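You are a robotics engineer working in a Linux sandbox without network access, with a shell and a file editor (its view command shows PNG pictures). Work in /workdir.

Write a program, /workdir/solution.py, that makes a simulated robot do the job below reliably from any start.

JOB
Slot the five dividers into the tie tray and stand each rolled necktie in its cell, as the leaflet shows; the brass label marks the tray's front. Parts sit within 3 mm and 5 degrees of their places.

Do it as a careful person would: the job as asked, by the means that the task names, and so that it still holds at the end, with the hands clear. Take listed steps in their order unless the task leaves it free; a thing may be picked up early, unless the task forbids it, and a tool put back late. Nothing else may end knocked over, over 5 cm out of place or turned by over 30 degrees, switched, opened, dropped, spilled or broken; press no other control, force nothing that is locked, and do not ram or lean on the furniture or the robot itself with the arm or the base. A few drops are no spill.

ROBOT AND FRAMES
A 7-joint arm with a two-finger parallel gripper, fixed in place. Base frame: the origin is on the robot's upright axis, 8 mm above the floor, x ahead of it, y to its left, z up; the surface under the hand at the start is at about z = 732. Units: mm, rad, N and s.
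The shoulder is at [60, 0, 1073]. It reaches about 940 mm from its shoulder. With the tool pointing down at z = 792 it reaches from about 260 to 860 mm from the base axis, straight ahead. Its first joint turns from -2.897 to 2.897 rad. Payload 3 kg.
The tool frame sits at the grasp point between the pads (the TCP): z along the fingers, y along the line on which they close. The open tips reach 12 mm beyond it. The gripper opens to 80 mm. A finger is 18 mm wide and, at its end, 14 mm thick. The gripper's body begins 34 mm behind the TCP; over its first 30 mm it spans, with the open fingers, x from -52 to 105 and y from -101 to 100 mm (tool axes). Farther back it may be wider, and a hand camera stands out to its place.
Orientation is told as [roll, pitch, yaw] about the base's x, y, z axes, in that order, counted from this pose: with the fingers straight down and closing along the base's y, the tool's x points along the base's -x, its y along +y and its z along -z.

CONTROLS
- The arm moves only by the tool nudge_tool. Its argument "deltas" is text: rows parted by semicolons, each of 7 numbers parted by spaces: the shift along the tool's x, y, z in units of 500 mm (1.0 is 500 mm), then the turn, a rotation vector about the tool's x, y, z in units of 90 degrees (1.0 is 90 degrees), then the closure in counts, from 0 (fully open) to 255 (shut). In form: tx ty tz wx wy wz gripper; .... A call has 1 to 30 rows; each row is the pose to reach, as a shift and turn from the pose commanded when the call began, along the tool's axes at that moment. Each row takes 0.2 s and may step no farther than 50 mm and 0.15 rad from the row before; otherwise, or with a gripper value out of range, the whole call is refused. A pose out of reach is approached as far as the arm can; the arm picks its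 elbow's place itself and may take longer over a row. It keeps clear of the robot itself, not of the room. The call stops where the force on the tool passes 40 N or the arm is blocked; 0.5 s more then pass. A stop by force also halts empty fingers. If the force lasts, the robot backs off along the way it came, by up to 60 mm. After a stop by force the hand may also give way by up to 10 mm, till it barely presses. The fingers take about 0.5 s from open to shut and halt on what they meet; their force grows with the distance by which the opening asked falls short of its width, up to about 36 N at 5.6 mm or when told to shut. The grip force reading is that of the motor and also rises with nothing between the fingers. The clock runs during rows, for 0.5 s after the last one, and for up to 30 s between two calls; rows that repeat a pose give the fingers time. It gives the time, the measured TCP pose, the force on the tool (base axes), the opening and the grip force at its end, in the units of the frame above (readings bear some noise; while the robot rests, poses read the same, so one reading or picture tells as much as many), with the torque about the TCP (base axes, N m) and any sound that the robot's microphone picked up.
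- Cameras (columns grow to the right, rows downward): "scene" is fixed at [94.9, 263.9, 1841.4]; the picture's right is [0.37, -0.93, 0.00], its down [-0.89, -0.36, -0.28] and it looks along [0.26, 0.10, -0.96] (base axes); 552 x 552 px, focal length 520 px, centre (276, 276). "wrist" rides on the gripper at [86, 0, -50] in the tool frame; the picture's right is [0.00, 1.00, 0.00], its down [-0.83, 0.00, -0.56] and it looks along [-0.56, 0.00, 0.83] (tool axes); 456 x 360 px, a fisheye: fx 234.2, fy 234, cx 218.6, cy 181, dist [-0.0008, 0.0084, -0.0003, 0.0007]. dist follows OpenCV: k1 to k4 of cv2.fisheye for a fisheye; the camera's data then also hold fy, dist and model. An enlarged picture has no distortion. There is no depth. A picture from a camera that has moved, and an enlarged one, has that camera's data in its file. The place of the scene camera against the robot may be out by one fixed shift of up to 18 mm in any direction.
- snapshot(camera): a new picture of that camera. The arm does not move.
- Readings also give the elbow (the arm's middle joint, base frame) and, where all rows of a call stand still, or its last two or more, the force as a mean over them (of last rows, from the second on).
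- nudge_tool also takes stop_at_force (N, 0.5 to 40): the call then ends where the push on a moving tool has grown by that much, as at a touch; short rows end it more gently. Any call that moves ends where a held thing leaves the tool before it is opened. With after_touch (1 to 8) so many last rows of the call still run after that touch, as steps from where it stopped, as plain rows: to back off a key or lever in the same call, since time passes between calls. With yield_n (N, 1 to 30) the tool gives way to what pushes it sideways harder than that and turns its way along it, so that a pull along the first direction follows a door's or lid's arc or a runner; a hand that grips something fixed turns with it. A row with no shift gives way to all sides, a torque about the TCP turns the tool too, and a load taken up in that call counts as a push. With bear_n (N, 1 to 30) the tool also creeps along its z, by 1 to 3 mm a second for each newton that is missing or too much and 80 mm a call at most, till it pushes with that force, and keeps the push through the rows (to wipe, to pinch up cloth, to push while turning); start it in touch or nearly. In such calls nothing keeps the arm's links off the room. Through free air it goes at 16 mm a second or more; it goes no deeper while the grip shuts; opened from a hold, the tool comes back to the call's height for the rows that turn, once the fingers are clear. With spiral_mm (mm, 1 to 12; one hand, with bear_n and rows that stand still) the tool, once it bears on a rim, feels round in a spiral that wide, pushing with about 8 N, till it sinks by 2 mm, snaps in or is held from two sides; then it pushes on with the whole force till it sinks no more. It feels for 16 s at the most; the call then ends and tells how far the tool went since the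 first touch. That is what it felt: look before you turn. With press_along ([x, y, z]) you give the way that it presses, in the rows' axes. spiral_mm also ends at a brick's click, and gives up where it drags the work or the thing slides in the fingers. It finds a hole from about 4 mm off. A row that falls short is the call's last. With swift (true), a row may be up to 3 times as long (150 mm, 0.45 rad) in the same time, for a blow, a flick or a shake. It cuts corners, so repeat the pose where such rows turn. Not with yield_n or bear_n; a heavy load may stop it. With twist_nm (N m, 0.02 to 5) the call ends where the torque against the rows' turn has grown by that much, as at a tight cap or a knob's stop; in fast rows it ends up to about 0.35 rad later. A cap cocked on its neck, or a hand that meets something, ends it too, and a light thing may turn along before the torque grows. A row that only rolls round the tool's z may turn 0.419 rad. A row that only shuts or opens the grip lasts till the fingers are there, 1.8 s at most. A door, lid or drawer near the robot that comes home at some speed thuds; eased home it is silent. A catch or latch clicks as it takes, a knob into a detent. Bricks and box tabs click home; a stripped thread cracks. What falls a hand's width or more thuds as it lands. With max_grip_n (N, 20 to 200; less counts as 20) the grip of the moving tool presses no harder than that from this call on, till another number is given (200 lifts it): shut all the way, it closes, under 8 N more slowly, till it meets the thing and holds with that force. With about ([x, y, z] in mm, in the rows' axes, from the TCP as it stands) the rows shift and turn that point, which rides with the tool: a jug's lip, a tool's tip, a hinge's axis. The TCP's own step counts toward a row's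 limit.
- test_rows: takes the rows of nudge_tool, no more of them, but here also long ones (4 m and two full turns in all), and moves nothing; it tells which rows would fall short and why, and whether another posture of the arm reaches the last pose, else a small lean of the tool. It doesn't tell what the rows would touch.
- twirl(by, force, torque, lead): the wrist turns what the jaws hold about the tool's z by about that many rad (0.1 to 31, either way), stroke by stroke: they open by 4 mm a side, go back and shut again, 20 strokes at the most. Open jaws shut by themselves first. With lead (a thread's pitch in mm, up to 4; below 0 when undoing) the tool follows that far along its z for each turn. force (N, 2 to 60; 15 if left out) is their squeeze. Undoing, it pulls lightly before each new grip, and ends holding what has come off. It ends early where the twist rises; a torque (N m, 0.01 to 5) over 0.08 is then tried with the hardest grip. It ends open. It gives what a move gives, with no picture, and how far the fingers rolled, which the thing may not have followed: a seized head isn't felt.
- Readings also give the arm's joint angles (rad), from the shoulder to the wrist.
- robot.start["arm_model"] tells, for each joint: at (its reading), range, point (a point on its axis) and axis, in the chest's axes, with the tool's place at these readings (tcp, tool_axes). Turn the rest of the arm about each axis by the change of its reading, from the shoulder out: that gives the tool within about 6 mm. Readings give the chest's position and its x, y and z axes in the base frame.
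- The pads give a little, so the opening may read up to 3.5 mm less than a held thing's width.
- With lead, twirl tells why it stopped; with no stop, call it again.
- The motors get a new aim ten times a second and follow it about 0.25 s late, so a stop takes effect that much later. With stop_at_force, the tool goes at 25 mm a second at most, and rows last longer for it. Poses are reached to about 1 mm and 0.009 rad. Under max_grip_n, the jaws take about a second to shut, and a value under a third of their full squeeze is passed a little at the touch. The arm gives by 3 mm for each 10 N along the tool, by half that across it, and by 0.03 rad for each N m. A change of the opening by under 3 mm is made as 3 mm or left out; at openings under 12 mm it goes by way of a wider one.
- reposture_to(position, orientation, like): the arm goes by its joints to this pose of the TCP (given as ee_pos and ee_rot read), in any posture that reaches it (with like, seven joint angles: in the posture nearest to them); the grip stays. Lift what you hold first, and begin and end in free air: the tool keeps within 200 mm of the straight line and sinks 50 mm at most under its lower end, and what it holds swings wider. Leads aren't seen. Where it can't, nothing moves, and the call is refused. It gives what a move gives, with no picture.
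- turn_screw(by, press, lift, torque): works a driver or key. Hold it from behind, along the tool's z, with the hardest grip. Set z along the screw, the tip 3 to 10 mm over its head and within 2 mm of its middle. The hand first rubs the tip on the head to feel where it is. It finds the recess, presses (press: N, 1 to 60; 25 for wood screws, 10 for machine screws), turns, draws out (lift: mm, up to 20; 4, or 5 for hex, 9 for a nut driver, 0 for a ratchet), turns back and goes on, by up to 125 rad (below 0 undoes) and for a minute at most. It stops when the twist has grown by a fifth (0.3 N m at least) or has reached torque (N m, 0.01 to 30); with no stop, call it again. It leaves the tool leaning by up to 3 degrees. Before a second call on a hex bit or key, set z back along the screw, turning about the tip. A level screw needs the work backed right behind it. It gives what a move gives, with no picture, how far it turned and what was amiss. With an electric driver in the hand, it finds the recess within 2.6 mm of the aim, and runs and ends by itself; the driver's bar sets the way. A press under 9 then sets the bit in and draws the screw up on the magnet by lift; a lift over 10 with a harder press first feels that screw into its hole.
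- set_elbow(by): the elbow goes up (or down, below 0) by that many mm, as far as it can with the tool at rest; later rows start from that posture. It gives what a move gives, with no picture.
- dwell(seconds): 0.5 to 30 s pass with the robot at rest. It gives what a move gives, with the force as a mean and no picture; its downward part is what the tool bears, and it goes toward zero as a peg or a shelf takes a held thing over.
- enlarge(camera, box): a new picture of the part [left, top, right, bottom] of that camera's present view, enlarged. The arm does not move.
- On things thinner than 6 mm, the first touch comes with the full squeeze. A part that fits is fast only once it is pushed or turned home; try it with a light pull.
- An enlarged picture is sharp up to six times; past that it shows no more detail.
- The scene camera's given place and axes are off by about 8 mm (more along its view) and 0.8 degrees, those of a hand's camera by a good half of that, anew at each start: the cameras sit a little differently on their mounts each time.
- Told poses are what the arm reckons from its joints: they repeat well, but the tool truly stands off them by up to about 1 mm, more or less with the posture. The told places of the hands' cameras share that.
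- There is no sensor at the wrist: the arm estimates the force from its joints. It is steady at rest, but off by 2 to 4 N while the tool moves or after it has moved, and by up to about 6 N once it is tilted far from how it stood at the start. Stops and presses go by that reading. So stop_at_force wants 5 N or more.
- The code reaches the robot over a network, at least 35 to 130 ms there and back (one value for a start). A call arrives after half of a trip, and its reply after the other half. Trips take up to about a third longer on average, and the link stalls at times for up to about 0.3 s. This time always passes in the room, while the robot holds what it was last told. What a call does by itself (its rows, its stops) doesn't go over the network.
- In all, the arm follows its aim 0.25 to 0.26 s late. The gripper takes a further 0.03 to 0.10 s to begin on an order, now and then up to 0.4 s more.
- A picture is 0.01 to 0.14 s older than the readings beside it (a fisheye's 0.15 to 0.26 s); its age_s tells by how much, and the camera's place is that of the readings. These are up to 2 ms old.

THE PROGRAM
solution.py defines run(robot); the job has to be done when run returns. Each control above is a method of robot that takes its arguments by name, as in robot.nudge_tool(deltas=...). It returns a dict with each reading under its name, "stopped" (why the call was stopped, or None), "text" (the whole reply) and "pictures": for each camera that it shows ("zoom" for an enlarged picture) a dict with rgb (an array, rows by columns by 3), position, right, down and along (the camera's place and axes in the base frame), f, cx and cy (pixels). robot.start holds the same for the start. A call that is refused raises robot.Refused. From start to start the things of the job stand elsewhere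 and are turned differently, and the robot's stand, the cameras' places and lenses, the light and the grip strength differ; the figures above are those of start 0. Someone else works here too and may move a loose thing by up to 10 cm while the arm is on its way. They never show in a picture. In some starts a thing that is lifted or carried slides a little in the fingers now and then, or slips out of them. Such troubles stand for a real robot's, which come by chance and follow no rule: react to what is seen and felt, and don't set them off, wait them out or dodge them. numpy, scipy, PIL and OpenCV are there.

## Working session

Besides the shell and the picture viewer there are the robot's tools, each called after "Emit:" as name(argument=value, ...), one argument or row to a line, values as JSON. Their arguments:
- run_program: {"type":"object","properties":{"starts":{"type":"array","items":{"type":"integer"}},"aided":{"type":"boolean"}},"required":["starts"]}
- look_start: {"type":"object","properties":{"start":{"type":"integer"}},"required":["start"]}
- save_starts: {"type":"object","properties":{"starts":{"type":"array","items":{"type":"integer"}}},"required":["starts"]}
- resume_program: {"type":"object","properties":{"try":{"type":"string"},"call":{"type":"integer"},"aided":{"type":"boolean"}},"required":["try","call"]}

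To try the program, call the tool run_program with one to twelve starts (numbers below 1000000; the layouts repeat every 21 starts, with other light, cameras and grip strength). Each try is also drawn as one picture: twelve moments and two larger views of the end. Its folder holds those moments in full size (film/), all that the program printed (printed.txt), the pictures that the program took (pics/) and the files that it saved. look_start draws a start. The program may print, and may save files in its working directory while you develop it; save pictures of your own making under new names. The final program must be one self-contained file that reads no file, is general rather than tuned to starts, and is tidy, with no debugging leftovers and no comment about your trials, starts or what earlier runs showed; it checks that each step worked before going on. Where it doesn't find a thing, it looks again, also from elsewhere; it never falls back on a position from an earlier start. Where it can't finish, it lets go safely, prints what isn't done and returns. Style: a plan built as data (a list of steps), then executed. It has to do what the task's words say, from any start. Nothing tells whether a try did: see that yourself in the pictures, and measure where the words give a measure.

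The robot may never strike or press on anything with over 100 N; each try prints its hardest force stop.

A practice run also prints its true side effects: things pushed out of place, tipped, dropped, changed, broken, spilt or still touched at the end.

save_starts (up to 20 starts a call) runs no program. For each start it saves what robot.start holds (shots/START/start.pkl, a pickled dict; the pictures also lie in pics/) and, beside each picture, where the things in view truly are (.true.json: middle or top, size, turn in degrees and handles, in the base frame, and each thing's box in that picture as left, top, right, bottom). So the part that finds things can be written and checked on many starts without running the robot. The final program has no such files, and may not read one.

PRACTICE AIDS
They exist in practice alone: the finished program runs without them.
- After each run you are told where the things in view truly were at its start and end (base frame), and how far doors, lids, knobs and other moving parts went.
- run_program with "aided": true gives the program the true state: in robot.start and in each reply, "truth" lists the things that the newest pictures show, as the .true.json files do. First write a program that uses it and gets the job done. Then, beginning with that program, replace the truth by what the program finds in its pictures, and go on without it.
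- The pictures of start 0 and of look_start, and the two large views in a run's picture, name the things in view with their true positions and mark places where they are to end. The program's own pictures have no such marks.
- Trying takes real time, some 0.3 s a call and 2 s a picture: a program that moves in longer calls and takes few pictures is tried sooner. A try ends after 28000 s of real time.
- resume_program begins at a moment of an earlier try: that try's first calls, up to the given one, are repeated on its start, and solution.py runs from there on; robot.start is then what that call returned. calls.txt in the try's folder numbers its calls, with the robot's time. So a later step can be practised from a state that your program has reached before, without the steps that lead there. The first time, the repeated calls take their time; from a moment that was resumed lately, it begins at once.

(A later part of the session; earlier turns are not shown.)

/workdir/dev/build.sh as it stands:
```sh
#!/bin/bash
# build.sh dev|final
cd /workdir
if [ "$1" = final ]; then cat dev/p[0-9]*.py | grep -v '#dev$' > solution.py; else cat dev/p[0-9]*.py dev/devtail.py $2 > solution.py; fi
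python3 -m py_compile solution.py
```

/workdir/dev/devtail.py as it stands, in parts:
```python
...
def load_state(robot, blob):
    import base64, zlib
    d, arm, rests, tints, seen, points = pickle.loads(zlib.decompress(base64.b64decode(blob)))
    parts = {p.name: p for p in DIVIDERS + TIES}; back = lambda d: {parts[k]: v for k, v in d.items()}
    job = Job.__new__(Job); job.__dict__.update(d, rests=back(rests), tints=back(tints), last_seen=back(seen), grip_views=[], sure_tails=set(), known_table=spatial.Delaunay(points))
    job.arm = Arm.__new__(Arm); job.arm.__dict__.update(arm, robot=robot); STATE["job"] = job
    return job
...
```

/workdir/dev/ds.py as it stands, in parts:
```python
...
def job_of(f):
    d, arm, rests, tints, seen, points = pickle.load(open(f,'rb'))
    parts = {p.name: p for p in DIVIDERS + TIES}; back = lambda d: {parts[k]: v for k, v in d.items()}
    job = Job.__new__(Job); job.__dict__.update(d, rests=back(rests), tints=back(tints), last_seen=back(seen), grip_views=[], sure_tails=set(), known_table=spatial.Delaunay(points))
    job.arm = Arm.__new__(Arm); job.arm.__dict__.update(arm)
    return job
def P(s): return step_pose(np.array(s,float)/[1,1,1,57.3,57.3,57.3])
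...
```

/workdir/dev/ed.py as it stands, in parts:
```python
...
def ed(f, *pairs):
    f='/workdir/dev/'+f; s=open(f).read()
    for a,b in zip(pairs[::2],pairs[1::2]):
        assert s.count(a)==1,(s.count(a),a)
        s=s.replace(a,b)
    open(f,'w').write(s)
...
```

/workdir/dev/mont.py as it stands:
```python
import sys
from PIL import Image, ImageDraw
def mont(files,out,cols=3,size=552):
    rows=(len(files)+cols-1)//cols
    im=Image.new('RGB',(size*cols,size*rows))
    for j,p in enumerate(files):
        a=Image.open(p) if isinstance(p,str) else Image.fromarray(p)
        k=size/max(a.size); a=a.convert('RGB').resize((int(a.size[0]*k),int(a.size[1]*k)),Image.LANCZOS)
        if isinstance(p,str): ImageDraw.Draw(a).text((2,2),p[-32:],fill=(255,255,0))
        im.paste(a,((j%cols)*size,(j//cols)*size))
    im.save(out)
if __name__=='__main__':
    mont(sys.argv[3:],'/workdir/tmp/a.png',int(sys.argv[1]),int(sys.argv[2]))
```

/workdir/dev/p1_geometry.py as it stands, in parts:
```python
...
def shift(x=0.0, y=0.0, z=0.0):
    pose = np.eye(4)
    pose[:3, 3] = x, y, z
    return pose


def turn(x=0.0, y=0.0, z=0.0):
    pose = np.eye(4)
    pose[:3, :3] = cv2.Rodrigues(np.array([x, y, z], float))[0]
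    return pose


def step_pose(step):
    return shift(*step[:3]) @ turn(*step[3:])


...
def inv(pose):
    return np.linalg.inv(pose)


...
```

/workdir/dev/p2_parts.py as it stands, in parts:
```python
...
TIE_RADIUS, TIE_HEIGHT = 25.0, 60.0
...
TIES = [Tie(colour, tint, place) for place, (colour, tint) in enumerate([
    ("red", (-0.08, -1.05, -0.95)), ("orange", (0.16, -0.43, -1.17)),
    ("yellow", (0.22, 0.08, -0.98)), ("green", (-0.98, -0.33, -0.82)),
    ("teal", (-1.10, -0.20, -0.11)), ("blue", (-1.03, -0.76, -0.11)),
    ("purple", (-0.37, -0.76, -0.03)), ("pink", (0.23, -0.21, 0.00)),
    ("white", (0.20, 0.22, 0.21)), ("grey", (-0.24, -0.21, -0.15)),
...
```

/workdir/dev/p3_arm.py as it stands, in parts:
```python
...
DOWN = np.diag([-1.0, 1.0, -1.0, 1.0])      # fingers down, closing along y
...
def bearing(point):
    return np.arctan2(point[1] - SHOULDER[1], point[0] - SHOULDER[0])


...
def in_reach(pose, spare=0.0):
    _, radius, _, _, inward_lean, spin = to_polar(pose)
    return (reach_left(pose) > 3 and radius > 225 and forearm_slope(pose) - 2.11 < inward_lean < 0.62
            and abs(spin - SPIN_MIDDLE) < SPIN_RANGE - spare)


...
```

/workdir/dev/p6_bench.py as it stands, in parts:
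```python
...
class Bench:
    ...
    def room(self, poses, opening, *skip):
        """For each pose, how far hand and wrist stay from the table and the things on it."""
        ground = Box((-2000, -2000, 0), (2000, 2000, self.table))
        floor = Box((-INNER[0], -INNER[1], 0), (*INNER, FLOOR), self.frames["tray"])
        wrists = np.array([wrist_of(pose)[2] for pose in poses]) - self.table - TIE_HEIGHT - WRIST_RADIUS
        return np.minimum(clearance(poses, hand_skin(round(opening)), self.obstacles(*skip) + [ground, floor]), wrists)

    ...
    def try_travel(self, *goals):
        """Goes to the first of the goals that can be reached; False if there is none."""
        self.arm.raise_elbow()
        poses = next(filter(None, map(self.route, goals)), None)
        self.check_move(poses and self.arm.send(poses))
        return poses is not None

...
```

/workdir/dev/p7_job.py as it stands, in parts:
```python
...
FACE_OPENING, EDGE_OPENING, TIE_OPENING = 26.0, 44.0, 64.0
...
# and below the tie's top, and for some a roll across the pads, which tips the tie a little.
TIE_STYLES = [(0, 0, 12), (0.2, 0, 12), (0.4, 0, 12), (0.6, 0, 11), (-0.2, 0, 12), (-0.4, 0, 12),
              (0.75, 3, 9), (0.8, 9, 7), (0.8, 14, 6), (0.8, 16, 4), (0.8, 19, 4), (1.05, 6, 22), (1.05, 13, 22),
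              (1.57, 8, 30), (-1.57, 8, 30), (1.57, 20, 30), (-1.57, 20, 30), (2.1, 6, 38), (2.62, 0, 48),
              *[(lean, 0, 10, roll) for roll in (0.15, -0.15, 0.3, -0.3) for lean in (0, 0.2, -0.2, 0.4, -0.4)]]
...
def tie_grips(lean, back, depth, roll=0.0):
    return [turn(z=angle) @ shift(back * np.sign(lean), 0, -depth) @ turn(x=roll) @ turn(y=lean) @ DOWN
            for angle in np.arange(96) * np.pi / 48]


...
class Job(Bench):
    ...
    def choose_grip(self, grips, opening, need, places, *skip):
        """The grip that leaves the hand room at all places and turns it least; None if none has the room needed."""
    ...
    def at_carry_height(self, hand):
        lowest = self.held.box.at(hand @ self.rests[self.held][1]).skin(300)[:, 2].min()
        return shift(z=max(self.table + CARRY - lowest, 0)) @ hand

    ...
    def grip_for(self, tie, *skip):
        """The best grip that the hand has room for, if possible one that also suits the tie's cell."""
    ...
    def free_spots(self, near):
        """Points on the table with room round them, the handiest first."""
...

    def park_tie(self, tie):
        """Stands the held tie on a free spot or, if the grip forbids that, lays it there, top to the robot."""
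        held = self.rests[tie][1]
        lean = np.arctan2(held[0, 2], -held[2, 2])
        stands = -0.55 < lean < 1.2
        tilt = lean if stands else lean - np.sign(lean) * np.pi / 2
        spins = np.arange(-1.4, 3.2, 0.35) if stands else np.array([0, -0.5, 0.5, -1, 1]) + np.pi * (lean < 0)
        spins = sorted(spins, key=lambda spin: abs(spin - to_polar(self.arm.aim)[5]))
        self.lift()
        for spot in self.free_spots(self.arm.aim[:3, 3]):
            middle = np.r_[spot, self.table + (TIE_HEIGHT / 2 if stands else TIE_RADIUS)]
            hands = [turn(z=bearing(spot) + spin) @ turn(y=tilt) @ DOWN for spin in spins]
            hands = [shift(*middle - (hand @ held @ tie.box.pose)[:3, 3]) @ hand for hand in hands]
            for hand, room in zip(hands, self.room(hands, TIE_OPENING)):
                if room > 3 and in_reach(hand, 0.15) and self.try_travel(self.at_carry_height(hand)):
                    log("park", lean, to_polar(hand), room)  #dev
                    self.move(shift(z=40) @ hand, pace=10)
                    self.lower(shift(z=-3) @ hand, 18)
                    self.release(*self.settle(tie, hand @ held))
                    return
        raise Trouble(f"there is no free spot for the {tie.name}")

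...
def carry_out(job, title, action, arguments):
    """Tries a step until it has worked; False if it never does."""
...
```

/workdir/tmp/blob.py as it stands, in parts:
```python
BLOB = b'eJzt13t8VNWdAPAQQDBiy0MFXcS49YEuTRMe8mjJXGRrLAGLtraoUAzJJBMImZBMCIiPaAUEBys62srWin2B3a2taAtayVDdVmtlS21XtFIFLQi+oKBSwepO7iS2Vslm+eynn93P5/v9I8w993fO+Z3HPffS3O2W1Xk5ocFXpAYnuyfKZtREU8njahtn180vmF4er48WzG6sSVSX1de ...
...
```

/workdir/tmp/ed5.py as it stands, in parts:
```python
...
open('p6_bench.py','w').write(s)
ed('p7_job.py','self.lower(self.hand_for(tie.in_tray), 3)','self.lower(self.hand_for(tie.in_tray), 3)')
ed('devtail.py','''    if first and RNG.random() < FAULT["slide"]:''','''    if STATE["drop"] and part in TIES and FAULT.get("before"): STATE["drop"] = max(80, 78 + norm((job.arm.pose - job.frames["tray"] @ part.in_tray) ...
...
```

```bash
cd /workdir; sed -n 140,365p dev/p6_bench.py; cat dev/mk.py; cat tmp/x2.py | head -40; cat dev/devtail.py; cat dev/cfg.py
```

```text
            pose, share = fit_outline([view], WALLS, pose, [5, 5, 10, 0, 0, 0.03], DARK)
            log("find tray", share, S(pose))  #dev
            if share > 0.6:
                self.frames["tray"], self.ahead = pose, bearing(pose[:3, 3])
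                return
        raise Trouble("the tray was not found")

    def find_leaflet(self):
        guess = shift(*self.frames["tray"][:3, 3]) @ turn(z=self.ahead - np.pi / 2) @ shift(y=320)
        radius = to_polar(guess @ DOWN)[1] - 350
        for view in self.sweep([(angle, radius) for angle in (-0.1, -0.35, 0.15)], height=420, lean=-0.2):
            pose, contrast = find_leaflet(view, guess, 280, 0.96)
            log("find leaflet", contrast, S(inv(guess) @ pose)); keep("leaflet", view, pose)  #dev
            if contrast > 0.45:
                self.frames["leaflet"] = pose
                return
        raise Trouble("the leaflet was not found")

    def find_rack(self):
        shape = RACK + self.contents("rack")
        for view in self.sweep([(0.5, 580), (0.8, 500), (0.2, 680), (-0.5, 580), (1.1, 580)]):
            pose, contrast = find_shape(view, shape, self.table, WARM, self.obstacles("rack", *DIVIDERS))
            pose, share = fit_outline([view], shape, pose, [5, 5, 0, 0, 0, 0.03], WARM)
            log("find rack", contrast, share, S(pose)); keep("rack", view, pose)  #dev
            if contrast > 0.22 and share > 0.55:
                self.frames["rack"] = pose
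                return
        raise Trouble("the rack was not found")

    def calibrate_camera(self):
        tray, views = self.frames["tray"], []
        for spin, lean, height in ((-1.4, 0.25, 270), (0, 0, 230), (0, 0.55, 300), (1.5, 0.3, 270),
                                   (3.0, 0.45, 320), (3.0, 0.15, 280)):
            self.travel(*self.vantages(apply(tray, [0, 0, RIM]), height, [spin, 0.8 * spin], lean, 0.45 - lean))
            views.append(self.arm.look(Box((-160, -125, 0), (160, 125, RIM), tray).skin(80)))
        keep("cal", tray, *views)  #dev
        tray, correction, misfit = calibrate(views, tray)
        log("calibrate", misfit, S(correction), off(self, "tray", tray))  #dev
        if misfit > 2.5:
            raise Trouble("the looks at the tray do not agree")
        self.frames["tray"], self.table, self.arm.correction = tray, tray[2, 3], correction

    def sight(self, name, span=0):
        """Measures anew where the tray or the rack stands, from where the hand is."""
        pose, dividers = self.frames[name], self.contents(name, TIES)
        view = self.arm.look(Box((-165 - span, -135 - span, 0), (165 + span, 135 + span, RIM), pose).skin(60))
        screens = self.screens(name, *set(self.parts_in(name)) - set(TIES))
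        if name == "tray":
            shape, tone, least = [box.top() for box in WALLS + RIBS + dividers], None, 0.72
        else:
            shape, tone, least = RACK + dividers, WARM, 0.4
        if span:
            pose, _ = search_outline(view, shape, pose, (span, span, 0, 0.7), (4, 4, 1, 0.04), tone, screens)
        nudged, contrast = search_outline(view, shape, pose, (12, 12, 0, 0.06), (1.5, 1.5, 1, 0.015), tone, screens)
        pose, share = max((fit_outline([view], shape, guess, [3, 3, 0, 0, 0, 0.02], tone, screens, (1.8, 1.2, 1.2))
                           for guess in (pose, nudged)), key=lambda fit: fit[1])
        log("sight", name, contrast, share, S(inv(self.frames[name]) @ pose), off(self, name, pose)); keep("sight" + name, view, pose)  #dev
        moved = norm((pose - self.frames[name])[:3, 3])
        if contrast < 0.3 or share < least or moved > 8 + 2 * span:
            raise Trouble(f"the {name} is not where it was")
        self.frames[name] = pose
        return view

    def find_again(self, name):
        """Looks from higher up, all round the place where the tray or the rack stood."""
        for height, spin in ((330, 0), (380, 1.0), (380, -1.0)):
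            try:
                self.travel(*self.vantages(self.frames[name][:3, 3], height, [spin], 0.45, 0.1))
                self.sight(name, 125)
                return self.sight(name)
            except Trouble:
                continue
        raise Trouble(f"the {name} was not found again")

    def find_front(self):
        """Turns the tray's frame so that the brass label lies at -y."""
        tray = self.frames["tray"]
        for side in sorted((tray, tray @ turn(z=np.pi)), key=lambda side: norm(apply(side, [0, -100, 0]) - SHOULDER)):
            facing = wrap(yaw_of(side) + np.pi / 2 - self.ahead)
            self.frames["tray"] = side
            self.travel(*self.vantages(apply(side, [0, -108, 20]), 230, [facing, 0.7 * facing], 0.0, 0.5))
            view = self.sight("tray")
            wall = np.stack(np.meshgrid(np.arange(-90, 91, 3), [-108.5], np.arange(12, 27, 2)), -1)[0]
            points = apply(self.frames["tray"], wall)
            green, clear = logs(view.sample(view.project(points)))[..., 1], view.shows(points, self.screens())
            label, wood = green[clear & (np.abs(wall[..., 0]) < 28)], green[clear & (np.abs(wall[..., 0]) > 45)]
            if min(len(label), len(wood)) > 40:
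                log("label", np.median(label) - np.median(wood), len(label), len(wood))  #dev
                if np.median(label) - np.median(wood) < 0.3:
                    self.frames["tray"] = self.frames["tray"] @ turn(z=np.pi)
                return
        raise Trouble("the brass label was not seen")

    def sight_end(self, divider, pose, span, height, **options):
        """Corrects a standing divider's pose along its length, by a look from straight above its end."""
        end = pose @ shift(-divider.length / 2, 0, DIVIDER_HEIGHT)
        self.move(end @ shift(self.arm.camera[0, 3], 0, height) @ DOWN, **options)
        view = self.arm.look(apply(end, square_grid(span + 10, span + 10)))
        found, contrast = find_end(view, end, span, divider.tone)
        log("end", contrast, S(inv(end) @ found), off(self, divider, pose @ shift((inv(end) @ found)[0, 3]))); keep("end", view, end, found)  #dev
        if contrast < 0.1:
            self.lose(divider)
            raise Trouble(f"the {divider.name} is not where it was")
        if self.holder(divider) == "rack":
            self.tints[divider] = logs(view.flatten(found @ shift(6), 1, 0.5)[0].mean((0, 1))) - self.table_colour
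        return pose @ shift((inv(end) @ found)[0, 3])

    def examine_tie(self, pose, span=14.0):
        """A close look at the end of a tie that faces the camera; None if there is no tie near that pose."""
        eye = (self.arm.pose @ self.arm.camera)[:3, 3]
        face = max(tie_ends(pose), key=lambda end: apply(inv(end), eye)[2])
        view = self.arm.look(apply(face, square_grid(span + 26, span + 26)))
        end, match = search_spiral(view, face, span)
        end, share = fit_spiral([view], end, [5, 5, 0, 0, 0, 0.5])
        if match < 0.5 or share < 0.85:
            log("  no tie at", face[:3, 3], match, share)  #dev
            return None
        tail = measure_tail(view, end)
        end = end @ turn(z=tail or 0.0)
        log("  tie", match, share, tail, off(self, "tie", end))  #dev
        return Sighting(tie_behind(end, eye), logs(top_colour(view, end)) - self.table_colour,
                        tail is not None and apply(inv(end), eye)[1] > 0)

    def note_tie(self, tie, holder, found):
        """Takes over a sighting; where the tie has not moved, a sure look at its tail outweighs a doubtful one."""
        pose = found.pose
        if found.tail_is_sure:
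            self.sure_tails.add(tie)
        elif tie in self.sure_tails and tie in self.rests:
            change = pose_step(inv(pose) @ self.pose_of(tie))
            pose = pose @ turn(z=change[5] * (norm(change[:3]) < 4 and abs(change[5]) < 0.3))
        self.rests[tie] = holder, pose

    def new_ties(self, view, known):
        """Sightings of the ties that stand on the table in a picture, apart from those at known poses."""
        hidden = self.screens(*self.parts_in("table")) + [Box((-142, -108, 0), (142, 108, 70), self.frames["tray"])]
        spots = [shift(*spot) for spot in spot_ties(view, self.table + TIE_HEIGHT, hidden)
                 if all(norm(spot[:2] - pose[:2, 3]) > 12 for pose in known)]
        return [found for found in map(self.examine_tie, spots)
                if found and all(norm((found.pose - pose)[:2, 3]) > 12 for pose in known)]

    def find_ties(self, *found):
        """Finds the ties that stand on the table; those that are not where they were are told apart by colour."""
        wanted, found = [tie for tie in TIES if self.holder(tie) in (None, "table")], list(found)
        for view in self.sweep(SURVEY_STOPS if wanted else [], HALVES):
            if self.table_colour is None:
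                self.table_colour = logs(np.median(view.rgb[100:-100], axis=(0, 1)))
            found += self.new_ties(view, [sighting.pose for sighting in found])
            if len(found) >= len(wanted):
                break
        if not found:
            return
        differences = np.array([[sighting.tint - self.tints[tie] for tie in wanted] for sighting in found])
        unmoved = np.array([[tie in self.rests and norm((sighting.pose - self.pose_of(tie))[:2, 3]) < 12
                             for tie in wanted] for sighting in found])
        cast = np.zeros(3)
        for _ in range(3):
            misfits = norm(differences - cast) ** 2 - 10 * unmoved
            rows, columns = optimize.linear_sum_assignment(misfits)
            cast = np.median(differences[rows, columns], axis=0) * (len(rows) > 4)
        for row, column in zip(rows, columns):
            if misfits[row, column] < 0.5:
                self.note_tie(wanted[column], "table", found[row])
                self.tints[wanted[column]] = found[row].tint
            log("TINT", wanted[column].name, found[row][1], misfits[row, column], off(self, wanted[column], found[row][0]))  #dev

    def look_round(self, middle, span, height=290, slant=0.5):
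        """Pictures of a square of the table, from above and from all sides that the arm can get to."""
        region, views = Box((-span, -span, 0), (span, span, 50), shift(*middle[:2], self.table)), []
        for spin, angle in ((0, 0.1), (-1.4, slant), (0, slant), (1.5, slant), (2.9, slant)):
            if self.try_travel(*self.vantages(region.pose[:3, 3], height, [spin, 0.8 * spin], 0.6 - angle, angle)):
                views.append(self.arm.look(region.skin(100)))
        keep("stray", STATE["part"].name, self.tints[STATE["part"]] + self.table_colour, np.r_[middle[:2], self.table], span, [(type(b).__name__, b.half, b.pose) for b in self.obstacles()], dict(self.frames), STATE["truth"], *views)  #dev
        return views

    def seek_tie(self, colour, place):
        for lump in spot_lumps(self.look_round(place, 200), colour, np.r_[place, self.table], 200, self.obstacles()):
            views = self.look_round(lump, 56, 215, 0.75)
            for centre in spot_lumps(views, colour, np.r_[lump[:2], self.table], 40, self.obstacles())[:1]:
                pose = find_fallen_tie(views, centre, colour, self.obstacles())
                if pose is not None:
                    return pose
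        return None

    def seek_divider(self, divider, colour, place):
        likely = [self.frames["rack"] @ divider.in_rack, self.frames["tray"] @ divider.in_tray]
        views = self.look_round(place, 200)
        pose, _ = find_fallen_divider(views, divider, colour, self.table, self.obstacles(), likely)
        log("stray?", divider.name, _, S(pose), off(self, divider, pose))  #dev
        views = self.look_round(divider.box.at(pose).pose[:2, 3], 0.35 * divider.length + 35)
        pose, score = find_fallen_divider(views, divider, colour, self.table, self.obstacles(), likely + [pose])
        return pose if score > 0.3 else None

    def find_stray(self, part):
        """Looks for a part where it was last seen and then all over the table; a closer look has to confirm it."""
        places = [from_polar(self.ahead + angle, radius, 0)[:2, 3] for angle, radius in SURVEY_STOPS[:8]]
        last, colour = self.last_seen.get(part, places[0]), self.tints[part] + self.table_colour
        STATE["part"] = part  #dev
        for place in [last] + sorted(places, key=lambda place: norm(place - last)):
            pose = self.seek_tie(colour, place) if part in TIES else self.seek_divider(part, colour, place)
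            if pose is not None:
                log("stray", part.name, S(pose), off(self, part, pose))  #dev
                self.rests[part] = self.settle(part, pose)
                return
        raise Trouble(f"the {part.name} was not found")

    def settle(self, part, pose):
        """What holds a part that was found in a pose, and its pose there."""
        middle = (pose @ part.box.pose)[:3, 3]
        if part in DIVIDERS:
            for holder, slot, play in (("tray", part.in_tray, 1.8), ("rack", part.in_rack, 5)):
                miss = part.box.at(self.frames[holder] @ slot).distance(part.box.at(pose).skin(300)).max()
                if miss < play and pose[2, 2] > 0:
                    return holder, slot
            flat = shift(*middle) @ turn(z=yaw_of(pose)) @ turn(x=np.sign(pose[2, 1]) * np.pi / 2) @ inv(part.box.pose)
            for level in self.table + 2 + np.array([0, FLOOR, RIM]):
                if abs(middle[2] - level) < 2.5 and abs(pose[2, 0]) < 0.015 and abs(pose[2, 2]) < 0.2:
                    return "loose", shift(z=level - middle[2]) @ flat
        elif pose[2, 2] > 0.97:
            in_tray = (np.abs(apply(inv(self.frames["tray"]), middle)[:2]) < INNER).all()
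            top = self.table + FLOOR * in_tray + TIE_HEIGHT
            if abs(pose[2, 3] - top) < 7:
                return "loose" if in_tray else "table", shift(*middle[:2], top)
        return "loose", pose


# mk.py state.pkl main.py -> solution.py with BLOB
import sys,base64,zlib,subprocess
open('/workdir/tmp/blob.py','w').write('BLOB = %r\n'%base64.b64encode(zlib.compress(open(sys.argv[1],'rb').read()))+open(sys.argv[2]).read())
subprocess.run(['/workdir/dev/build.sh','dev','tmp/blob.py'])
def _run(robot):
    job = load_state(robot, BLOB); arm = job.arm
    arm.reading = robot.start; arm.aim = arm.pose; arm.aim_readings = 1; arm.opening = 70
    job.sight("tray")
    stand = job.frames["tray"] @ shift(-56, 0, RIM) @ turn(z=np.pi / 2)
    flip = max((0, np.pi), key=lambda f: -abs(to_polar(stand @ turn(z=f) @ DOWN)[5] - 0.3))
    def hand(r, m, w, gap=0): return stand @ shift(0, -2, 4) @ turn(x=r) @ shift(0, gap - w / 2, 12 - m) @ turn(z=flip) @ DOWN
    for r, m in ((33, 4), (33, 8), (33, 11), (26, 14), (20, 17)):
        r = np.radians(r); mid = stand @ shift(0, -18, 8) @ turn(z=flip) @ DOWN
        arm.opening = 78; job.travel(job.above(mid, 100)); job.move(mid, pace=8); arm.jaws(31); w0 = arm.width; arm.jaws(38)
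        w = 32 * np.cos(r) + 4 * np.sin(r) + 4
        job.move(hand(r, m - 3, 38, (42 - w) / 2), pace=3, stop_at_force=10); arm.jaws(w); job.move(hand(r, m, w, 2), pace=3, stop_at_force=10)
        keep("tip", arm.window((-.5, -.2), (.5, .75))); out = []
        while w > 13:
            w -= 3.5; arm.opening = w; s = arm.line(hand(r, m, w, 2), pace=3, stop_at_force=15); out.append((round(w, 1), arm.width, arm.reading["ft_force"][2], bool(s)))
            if arm.width > w + 6: break
        keep("tip", arm.window((-.5, -.2), (.5, .75)))
        print(round(np.degrees(r)), m, w0, np.array(out)[:, 1], np.array(out)[:, 2], truth(job, DIVIDERS[0], stand[:3, 3])["tilt"])
        arm.jaws(36); job.move(arm.aim @ shift(z=-12), pace=2); arm.jaws(50); job.move(arm.aim @ shift(z=-60), pace=8)


import pickle, time
np.set_printoptions(precision=2, suppress=True, linewidth=200)
KEPT = []; STATE = {"truth": None, "calls": 0, "t0": time.time()}
def S(p): return (pose_step(p) * [1, 1, 1, 57.3, 57.3, 57.3]).round(1)
def log(*a):
    print(f"[{STATE['calls']}]", *[round(float(x), 2) if isinstance(x, (float, np.floating)) else x for x in a], file=open("log.txt", "a"))
def keep(*k):
    KEPT.append(tuple({a: b for a, b in x.__dict__.items() if a not in ("soft", "blurred")} | {"blinds": [(b.half, b.pose) for b in x.blinds], "rgb": x.rgb.astype(np.uint8), "call": STATE["calls"]} if isinstance(x, View) else x for x in k))
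def truth(job, part, near=None):
    T = STATE["truth"]
    if not T: return None
    key = part if isinstance(part, str) else ("necktie" if "tie" in part.name else " ".join(part.name.split()[1:]))
    key = {"tie": "necktie"}.get(key, key)
    if near is None: near = job.pose_of(part)[:3, 3]
    T = [t for t in T if key in t["name"]]
    return min(T, key=lambda t: norm(np.array(t["centre"]) - near)) if T else None
def off(job, part, pose):
    name = part if isinstance(part, str) else part.name
    mid = apply(pose, [0, -1, 19] if name == "tray" else [0, 0, -30] if "tie" in name else [0, 0, 16])
    t = truth(job, part, mid)
    if not t or norm(mid - t["centre"]) > 45: return "-"
    a = wrap(yaw_of(pose) - np.radians(t["yaw"]))
    if "divider" in name: a = wrap(2 * a) / 2
    return f"ERR{(mid - t['centre']).round(1)} {np.degrees(a):.1f} tilt {t.get('tilt')}"
FAULT = {"Divider": 0, "Tie": 0, "slide": 0, "left": 99, "way": (25, 420)}; RNG = np.random.default_rng()
def save_state(job):
    names = lambda d: {k.name: v for k, v in d.items()}
    d = {k: v for k, v in job.__dict__.items() if k not in ("arm", "rests", "tints", "last_seen", "grip_views", "known_table", "sure_tails")}
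    arm = {k: v for k, v in job.arm.__dict__.items() if k not in ("robot",)}
    arm["lens"] = dict(arm["lens"], rgb=np.zeros_like(arm["lens"]["rgb"])); arm["reading"] = {k: v for k, v in arm["reading"].items() if k not in ("pictures", "truth")}
    pickle.dump((d, arm, names(job.rests), names(job.tints), names(job.last_seen), job.known_table.points), open(f"state{STATE['calls']}.pkl", "wb"))
def load_state(robot, blob):
    import base64, zlib
    d, arm, rests, tints, seen, points = pickle.loads(zlib.decompress(base64.b64decode(blob)))
    parts = {p.name: p for p in DIVIDERS + TIES}; back = lambda d: {parts[k]: v for k, v in d.items()}
    job = Job.__new__(Job); job.__dict__.update(d, rests=back(rests), tints=back(tints), last_seen=back(seen), grip_views=[], sure_tails=set(), known_table=spatial.Delaunay(points))
    job.arm = Arm.__new__(Arm); job.arm.__dict__.update(arm, robot=robot); STATE["job"] = job
    return job
def maybe_slide(job):
    part = job.held; first = part not in STATE.setdefault("taken", set()); STATE["taken"].add(part)
    STATE["drop"] = RNG.uniform(*FAULT["way"]) if first and FAULT["left"] > 0 and RNG.random() < FAULT[type(part).__name__] else None
    if STATE["drop"] and part in TIES and FAULT.get("before"): STATE["drop"] = max(80, 78 + norm((job.arm.pose - job.frames["tray"] @ part.in_tray)[:2, 3]) - RNG.uniform(*FAULT["before"]))
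    if first and RNG.random() < FAULT["slide"]:
        step = step_pose([RNG.uniform(-3, 3), 0, -RNG.uniform(1, 8), 0, RNG.uniform(-.06, .06), 0]); log("INJECT slide", S(step))
        job.arm.jaws(job.arm.width + 10); job.move(job.arm.aim @ step, pace=3); job.arm.jaws(0)
class Spy:
    def __init__(self, robot): self.r = robot; self.start = robot.start; self.Refused = robot.Refused
    def __getattr__(self, name):
        def call(**k):
            dropped = False
            if name == "nudge_tool" and STATE.get("drop") and STATE["job"].held:
                rows = np.array([r.split() for r in k["deltas"].split(";")], float)
                way = np.cumsum(norm(np.diff(np.vstack([[0, 0, 0], rows[:, :3] * 500]), axis=0))); STATE["drop"], at = STATE["drop"] - way[-1], np.argmax(way > STATE["drop"])
                if STATE["drop"] <= 0:
                    rows = np.vstack([rows[:min(at + 2, 25)], np.tile(rows[min(at + 1, len(rows) - 1, 24)], (5, 1))]); rows[at:-3, 6] = round(255 * (1 - (STATE["job"].arm.width + 9) / 80))
                    k = {"deltas": "; ".join(" ".join(f"{v:.7f}" for v in r[:6]) + f" {int(r[6])}" for r in rows)}; dropped = True; STATE["drop"] = None; FAULT["left"] -= 1
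            t = time.time(); out = getattr(self.r, name)(**k); STATE["calls"] += 1; STATE.setdefault("T", {}).setdefault(name, []).append(time.time() - t)
            if dropped: out["stopped"] = "INJECTED"
            if out.get("truth"): STATE["truth"] = out["truth"]
            if out.get("stopped") or any(w in out["text"] for w in ("thud", "click", "sound")): log("!!", name, out.get("ee_pos"), out.get("ft_force"), str(out.get("stopped"))[:70], "thud" * ("thud" in out["text"]))
            return out
        return call
def verdict(robot):
    T = robot.snapshot(camera="wrist").get("truth")
    if not T: return
    t = [t for t in T if "tray" in t["name"]][0]; tray = shift(*t["centre"]) @ turn(z=np.radians(t["yaw"])) @ shift(0, 1, -19); out = []
    for p in DIVIDERS + TIES[:10]:
        goal = p.box.at(tray @ p.in_tray).pose; t = min((t for t in T if p.name.split()[-1] in t["name"] and "tray" not in t["name"]), key=lambda t: norm(goal[:3, 3] - t["centre"]))
        a = wrap(np.radians(t["yaw"]) - yaw_of(goal)); a = wrap(2 * a) / 2 if p in DIVIDERS else a
        out.append((norm(goal[:3, 3] - t["centre"]), abs(np.degrees(a)), t.get("tilt", 0)))
    print("worst dividers", np.max(out[:5], 0).round(1), "ties", np.max(out[5:], 0).round(1))
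_run = run
def run(robot):
    try: _run(Spy(robot)); verdict(robot)
    finally:
        log("real", time.time() - STATE["t0"], "cpu", time.process_time(), "MB", __import__("resource").getrusage(0).ru_maxrss // 1000, {k: (len(v), round(sum(v))) for k, v in STATE["T"].items()})
        pickle.dump(KEPT, open("data.pkl", "wb"))
FAULT.update(Tie=0.25, Divider=0.3, left=3, slide=0.12); ATTEMPTS = 4
_fs = Bench.look_round
def _lim(self, *a):
    STATE["n"] = STATE.get("n", 0) + 1
    if STATE["n"] > 30: raise SystemExit
    return _fs(self, *a)
Bench.look_round = _lim
```

```bash
cd /workdir; cat > tmp/e50.py <<'EOF'
import sys; sys.path.insert(0,'/workdir/dev')
from ed import *
ed('p7_job.py',
'''            for hand, room in zip(hands, self.room(hands, TIE_OPENING)):
                if room > 3 and in_reach(hand, 0.15) and self.try_travel(self.at_carry_height(hand)):
''',
'''            for hand, room in zip(hands, self.room(hands, TIE_OPENING)):
                if (room > 3 and in_reach(hand, 0.15) and (stands or self.can_right(hand @ held))
                        and self.try_travel(self.at_carry_height(hand))):
''',
'''    def park_tie(self, tie):
''',
'''    def can_right(self, pose):
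        """Whether a tie that lies in this pose leaves room for the grip that stands it up."""
        return self.choose_grip(tie_grips(*RIGHTING), TIE_OPENING, 3, [pose]) is not None

    def park_tie(self, tie):
''',
'''TIE_STYLES = [(0, 0, 12),''','''RIGHTING = (1.05, 13, 22)
TIE_STYLES = [(0, 0, 12),''',
'''(1.05, 6, 22), (1.05, 13, 22),
''','''(1.05, 6, 22), RIGHTING,
''')
EOF
cat dev/ed.py; python3 tmp/e50.py
cat > tmp/t51.py <<'EOF'
exec(open('/workdir/dev/ds.py').read())
job=job_of('/workdir/runs/035_start354/state664.pkl')
tie=TIES[0]
pose=P([679.6,378.6,765.5,-74.8,-56.3,39.7])
job.rests[tie]=("loose",pose)
g=job.grip_for(tie)
held=inv(g)
job.rests[tie]=("hand",held)
job.arm.aim=pose@g
lean = np.arctan2(held[0, 2], -held[2, 2])
tilt=lean-np.sign(lean)*np.pi/2
t=time.time(); n=0
for k,spot in enumerate(job.free_spots(job.arm.aim[:3,3])):
    middle=np.r_[spot,job.table+TIE_RADIUS]
    for spin in (0,-.5,.5,-1,1):
        hand=turn(z=bearing(spot)+spin)@turn(y=tilt)@DOWN
        hand=shift(*middle-(hand@held@tie.box.pose)[:3,3])@hand
        if job.room([hand],TIE_OPENING)[0]>3 and in_reach(hand,.15) and job.can_right(hand@held):
            n+=1
            if n<10: print(k,spot,spin,time.time()-t)
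print(k,n,time.time()-t)
EOF
python3 tmp/t51.py
```

```text
import sys
def ed(f, *pairs):
    f='/workdir/dev/'+f; s=open(f).read()
    for a,b in zip(pairs[::2],pairs[1::2]):
        assert s.count(a)==1,(s.count(a),a)
        s=s.replace(a,b)
    open(f,'w').write(s)
def cut(f,a,b,new):
    f='/workdir/dev/'+f; s=open(f).read(); i=s.index(a); j=s.index(b,i); open(f,'w').write(s[:i]+new+s[j:])
style (1.57, 8, 30) 1
0 [706.08 364.85] 0.5 0.0514070987701416
0 [706.08 364.85] 1 0.07586121559143066
1 [721.08 364.85] 0.5 0.12112903594970703
2 [721.08 349.85] 0.5 0.18748903274536133
3 [706.08 349.85] 0.5 0.253997802734375
3 [706.08 349.85] 1 0.2760782241821289
4 [721.08 334.85] 0.5 0.3206160068511963
4 [721.08 334.85] 1 0.3432765007019043
5 [736.08 334.85] 0.5 0.3864932060241699
196 271 10.574532270431519
```

```bash
cd /workdir; sed -n 660,668p runs/035_start354/calls.txt | cut -c1-150; cat > tmp/x5.py <<'EOF'
def _run(robot):
    job = load_state(robot, BLOB); arm = job.arm
    arm.reading = robot.start; arm.aim = arm.pose; arm.aim_readings = 1
    job.rests[TIES[0]] = "loose", step_pose(np.array([679.6,378.6,765.5,-74.8,-56.3,39.7]) / [1,1,1,57.3,57.3,57.3])
    print(carry_out(job, "red", Job.stand_tie, (TIES[0],)))
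EOF
python3 dev/mk.py runs/035_start354/state664.pkl tmp/x5.py; grep -n "aim_readings" dev/p3_arm.py | head
```

```text
660 883.8 s nudge_tool
661 888.3 s nudge_tool
662 889.7 s nudge_tool
663 892.0 s nudge_tool
664 893.2 s nudge_tool
665 893.2 s test_rows
666 897.6 s nudge_tool
667 897.6 s enlarge
668 903.7 s enlarge
135:        self.aim_readings = 3
166:                self.aim, self.aim_readings = self.pose, 0
171:            self.aim_readings = min(self.aim_readings + 1, 12)
172:            self.aim = self.aim @ step_pose(pose_step(inv(self.aim) @ self.pose) / self.aim_readings)
```

Emit:
resume_program(
  try="035_start354",
  call=664,
  aided=true,
)

```text
start 354: the program ran to its end; ended at 1008 s after 78 calls; force stops 0; side effects: none; picture: runs/036_start354/film.png
truly, at the start (base frame, mm): tie tray middle [468.0, 471.0, 760.0], turned -52.0 degrees; long divider middle [313.0, 768.0, 763.0], turned -32.0 degrees; long divider middle [339.0, 808.0, 763.0], turned -32.0 degrees; short divider middle [236.0, 646.0, 763.0], turned -32.0 degrees; short divider middle [262.0, 687.0, 763.0], turned -32.0 degrees; short divider middle [287.0, 727.0, 763.0], turned -32.0 degrees; rolled necktie middle [690.0, 238.0, 771.0], turned -49.0 degrees; rolled necktie middle [696.0, 8.0, 771.0], turned 61.0 degrees; rolled necktie middle [852.0, 336.0, 771.0], turned -17.0 degrees; rolled necktie middle [521.0, 150.0, 771.0], turned -118.0 degrees; rolled necktie middle [631.0, 160.0, 771.0], turned -29.0 degrees; rolled necktie middle [894.0, 241.0, 771.0], turned 138.0 degrees; rolled necktie middle [593.0, 79.0, 771.0], turned 99.0 degrees; rolled necktie middle [640.0, 522.0, 771.0], turned -74.0 degrees; rolled necktie middle [362.0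, 278.0, 771.0], turned -86.0 degrees; rolled necktie middle [620.0, 313.0, 771.0], turned -143.0 degrees
truly, at the end (base frame, mm): tie tray middle [465.0, 462.0, 760.0], turned -51.0 degrees; long divider middle [493.0, 484.0, 763.0], turned -51.0 degrees; long divider middle [440.0, 442.0, 763.0], turned -51.0 degrees; short divider middle [509.0, 410.0, 763.0], turned -141.0 degrees; short divider middle [466.0, 463.0, 763.0], turned -141.0 degrees; short divider middle [423.0, 516.0, 763.0], turned -141.0 degrees; rolled necktie middle [455.0, 587.0, 777.0], turned -50.0 degrees; rolled necktie middle [696.0, 8.0, 771.0], turned 61.0 degrees; rolled necktie middle [852.0, 336.0, 771.0], turned -17.0 degrees; rolled necktie middle [521.0, 150.0, 771.0], turned -118.0 degrees; rolled necktie middle [631.0, 160.0, 771.0], turned -29.0 degrees; rolled necktie middle [894.0, 241.0, 771.0], turned 138.0 degrees; rolled necktie middle [593.0, 79.0, 771.0], turned 99.0 degrees; rolled necktie middle [640.0, 522.0, 771.0], turned -74.0 degrees; rolled necktie middle [362.0, 278.0, 771.0], turned -86.0 degrees; rolled necktie middle [620.0, 313.0, 771.0], turned -143.0 degrees
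True
worst dividers [1. 0. 0.] ties [154.4  92.    0. ]
```

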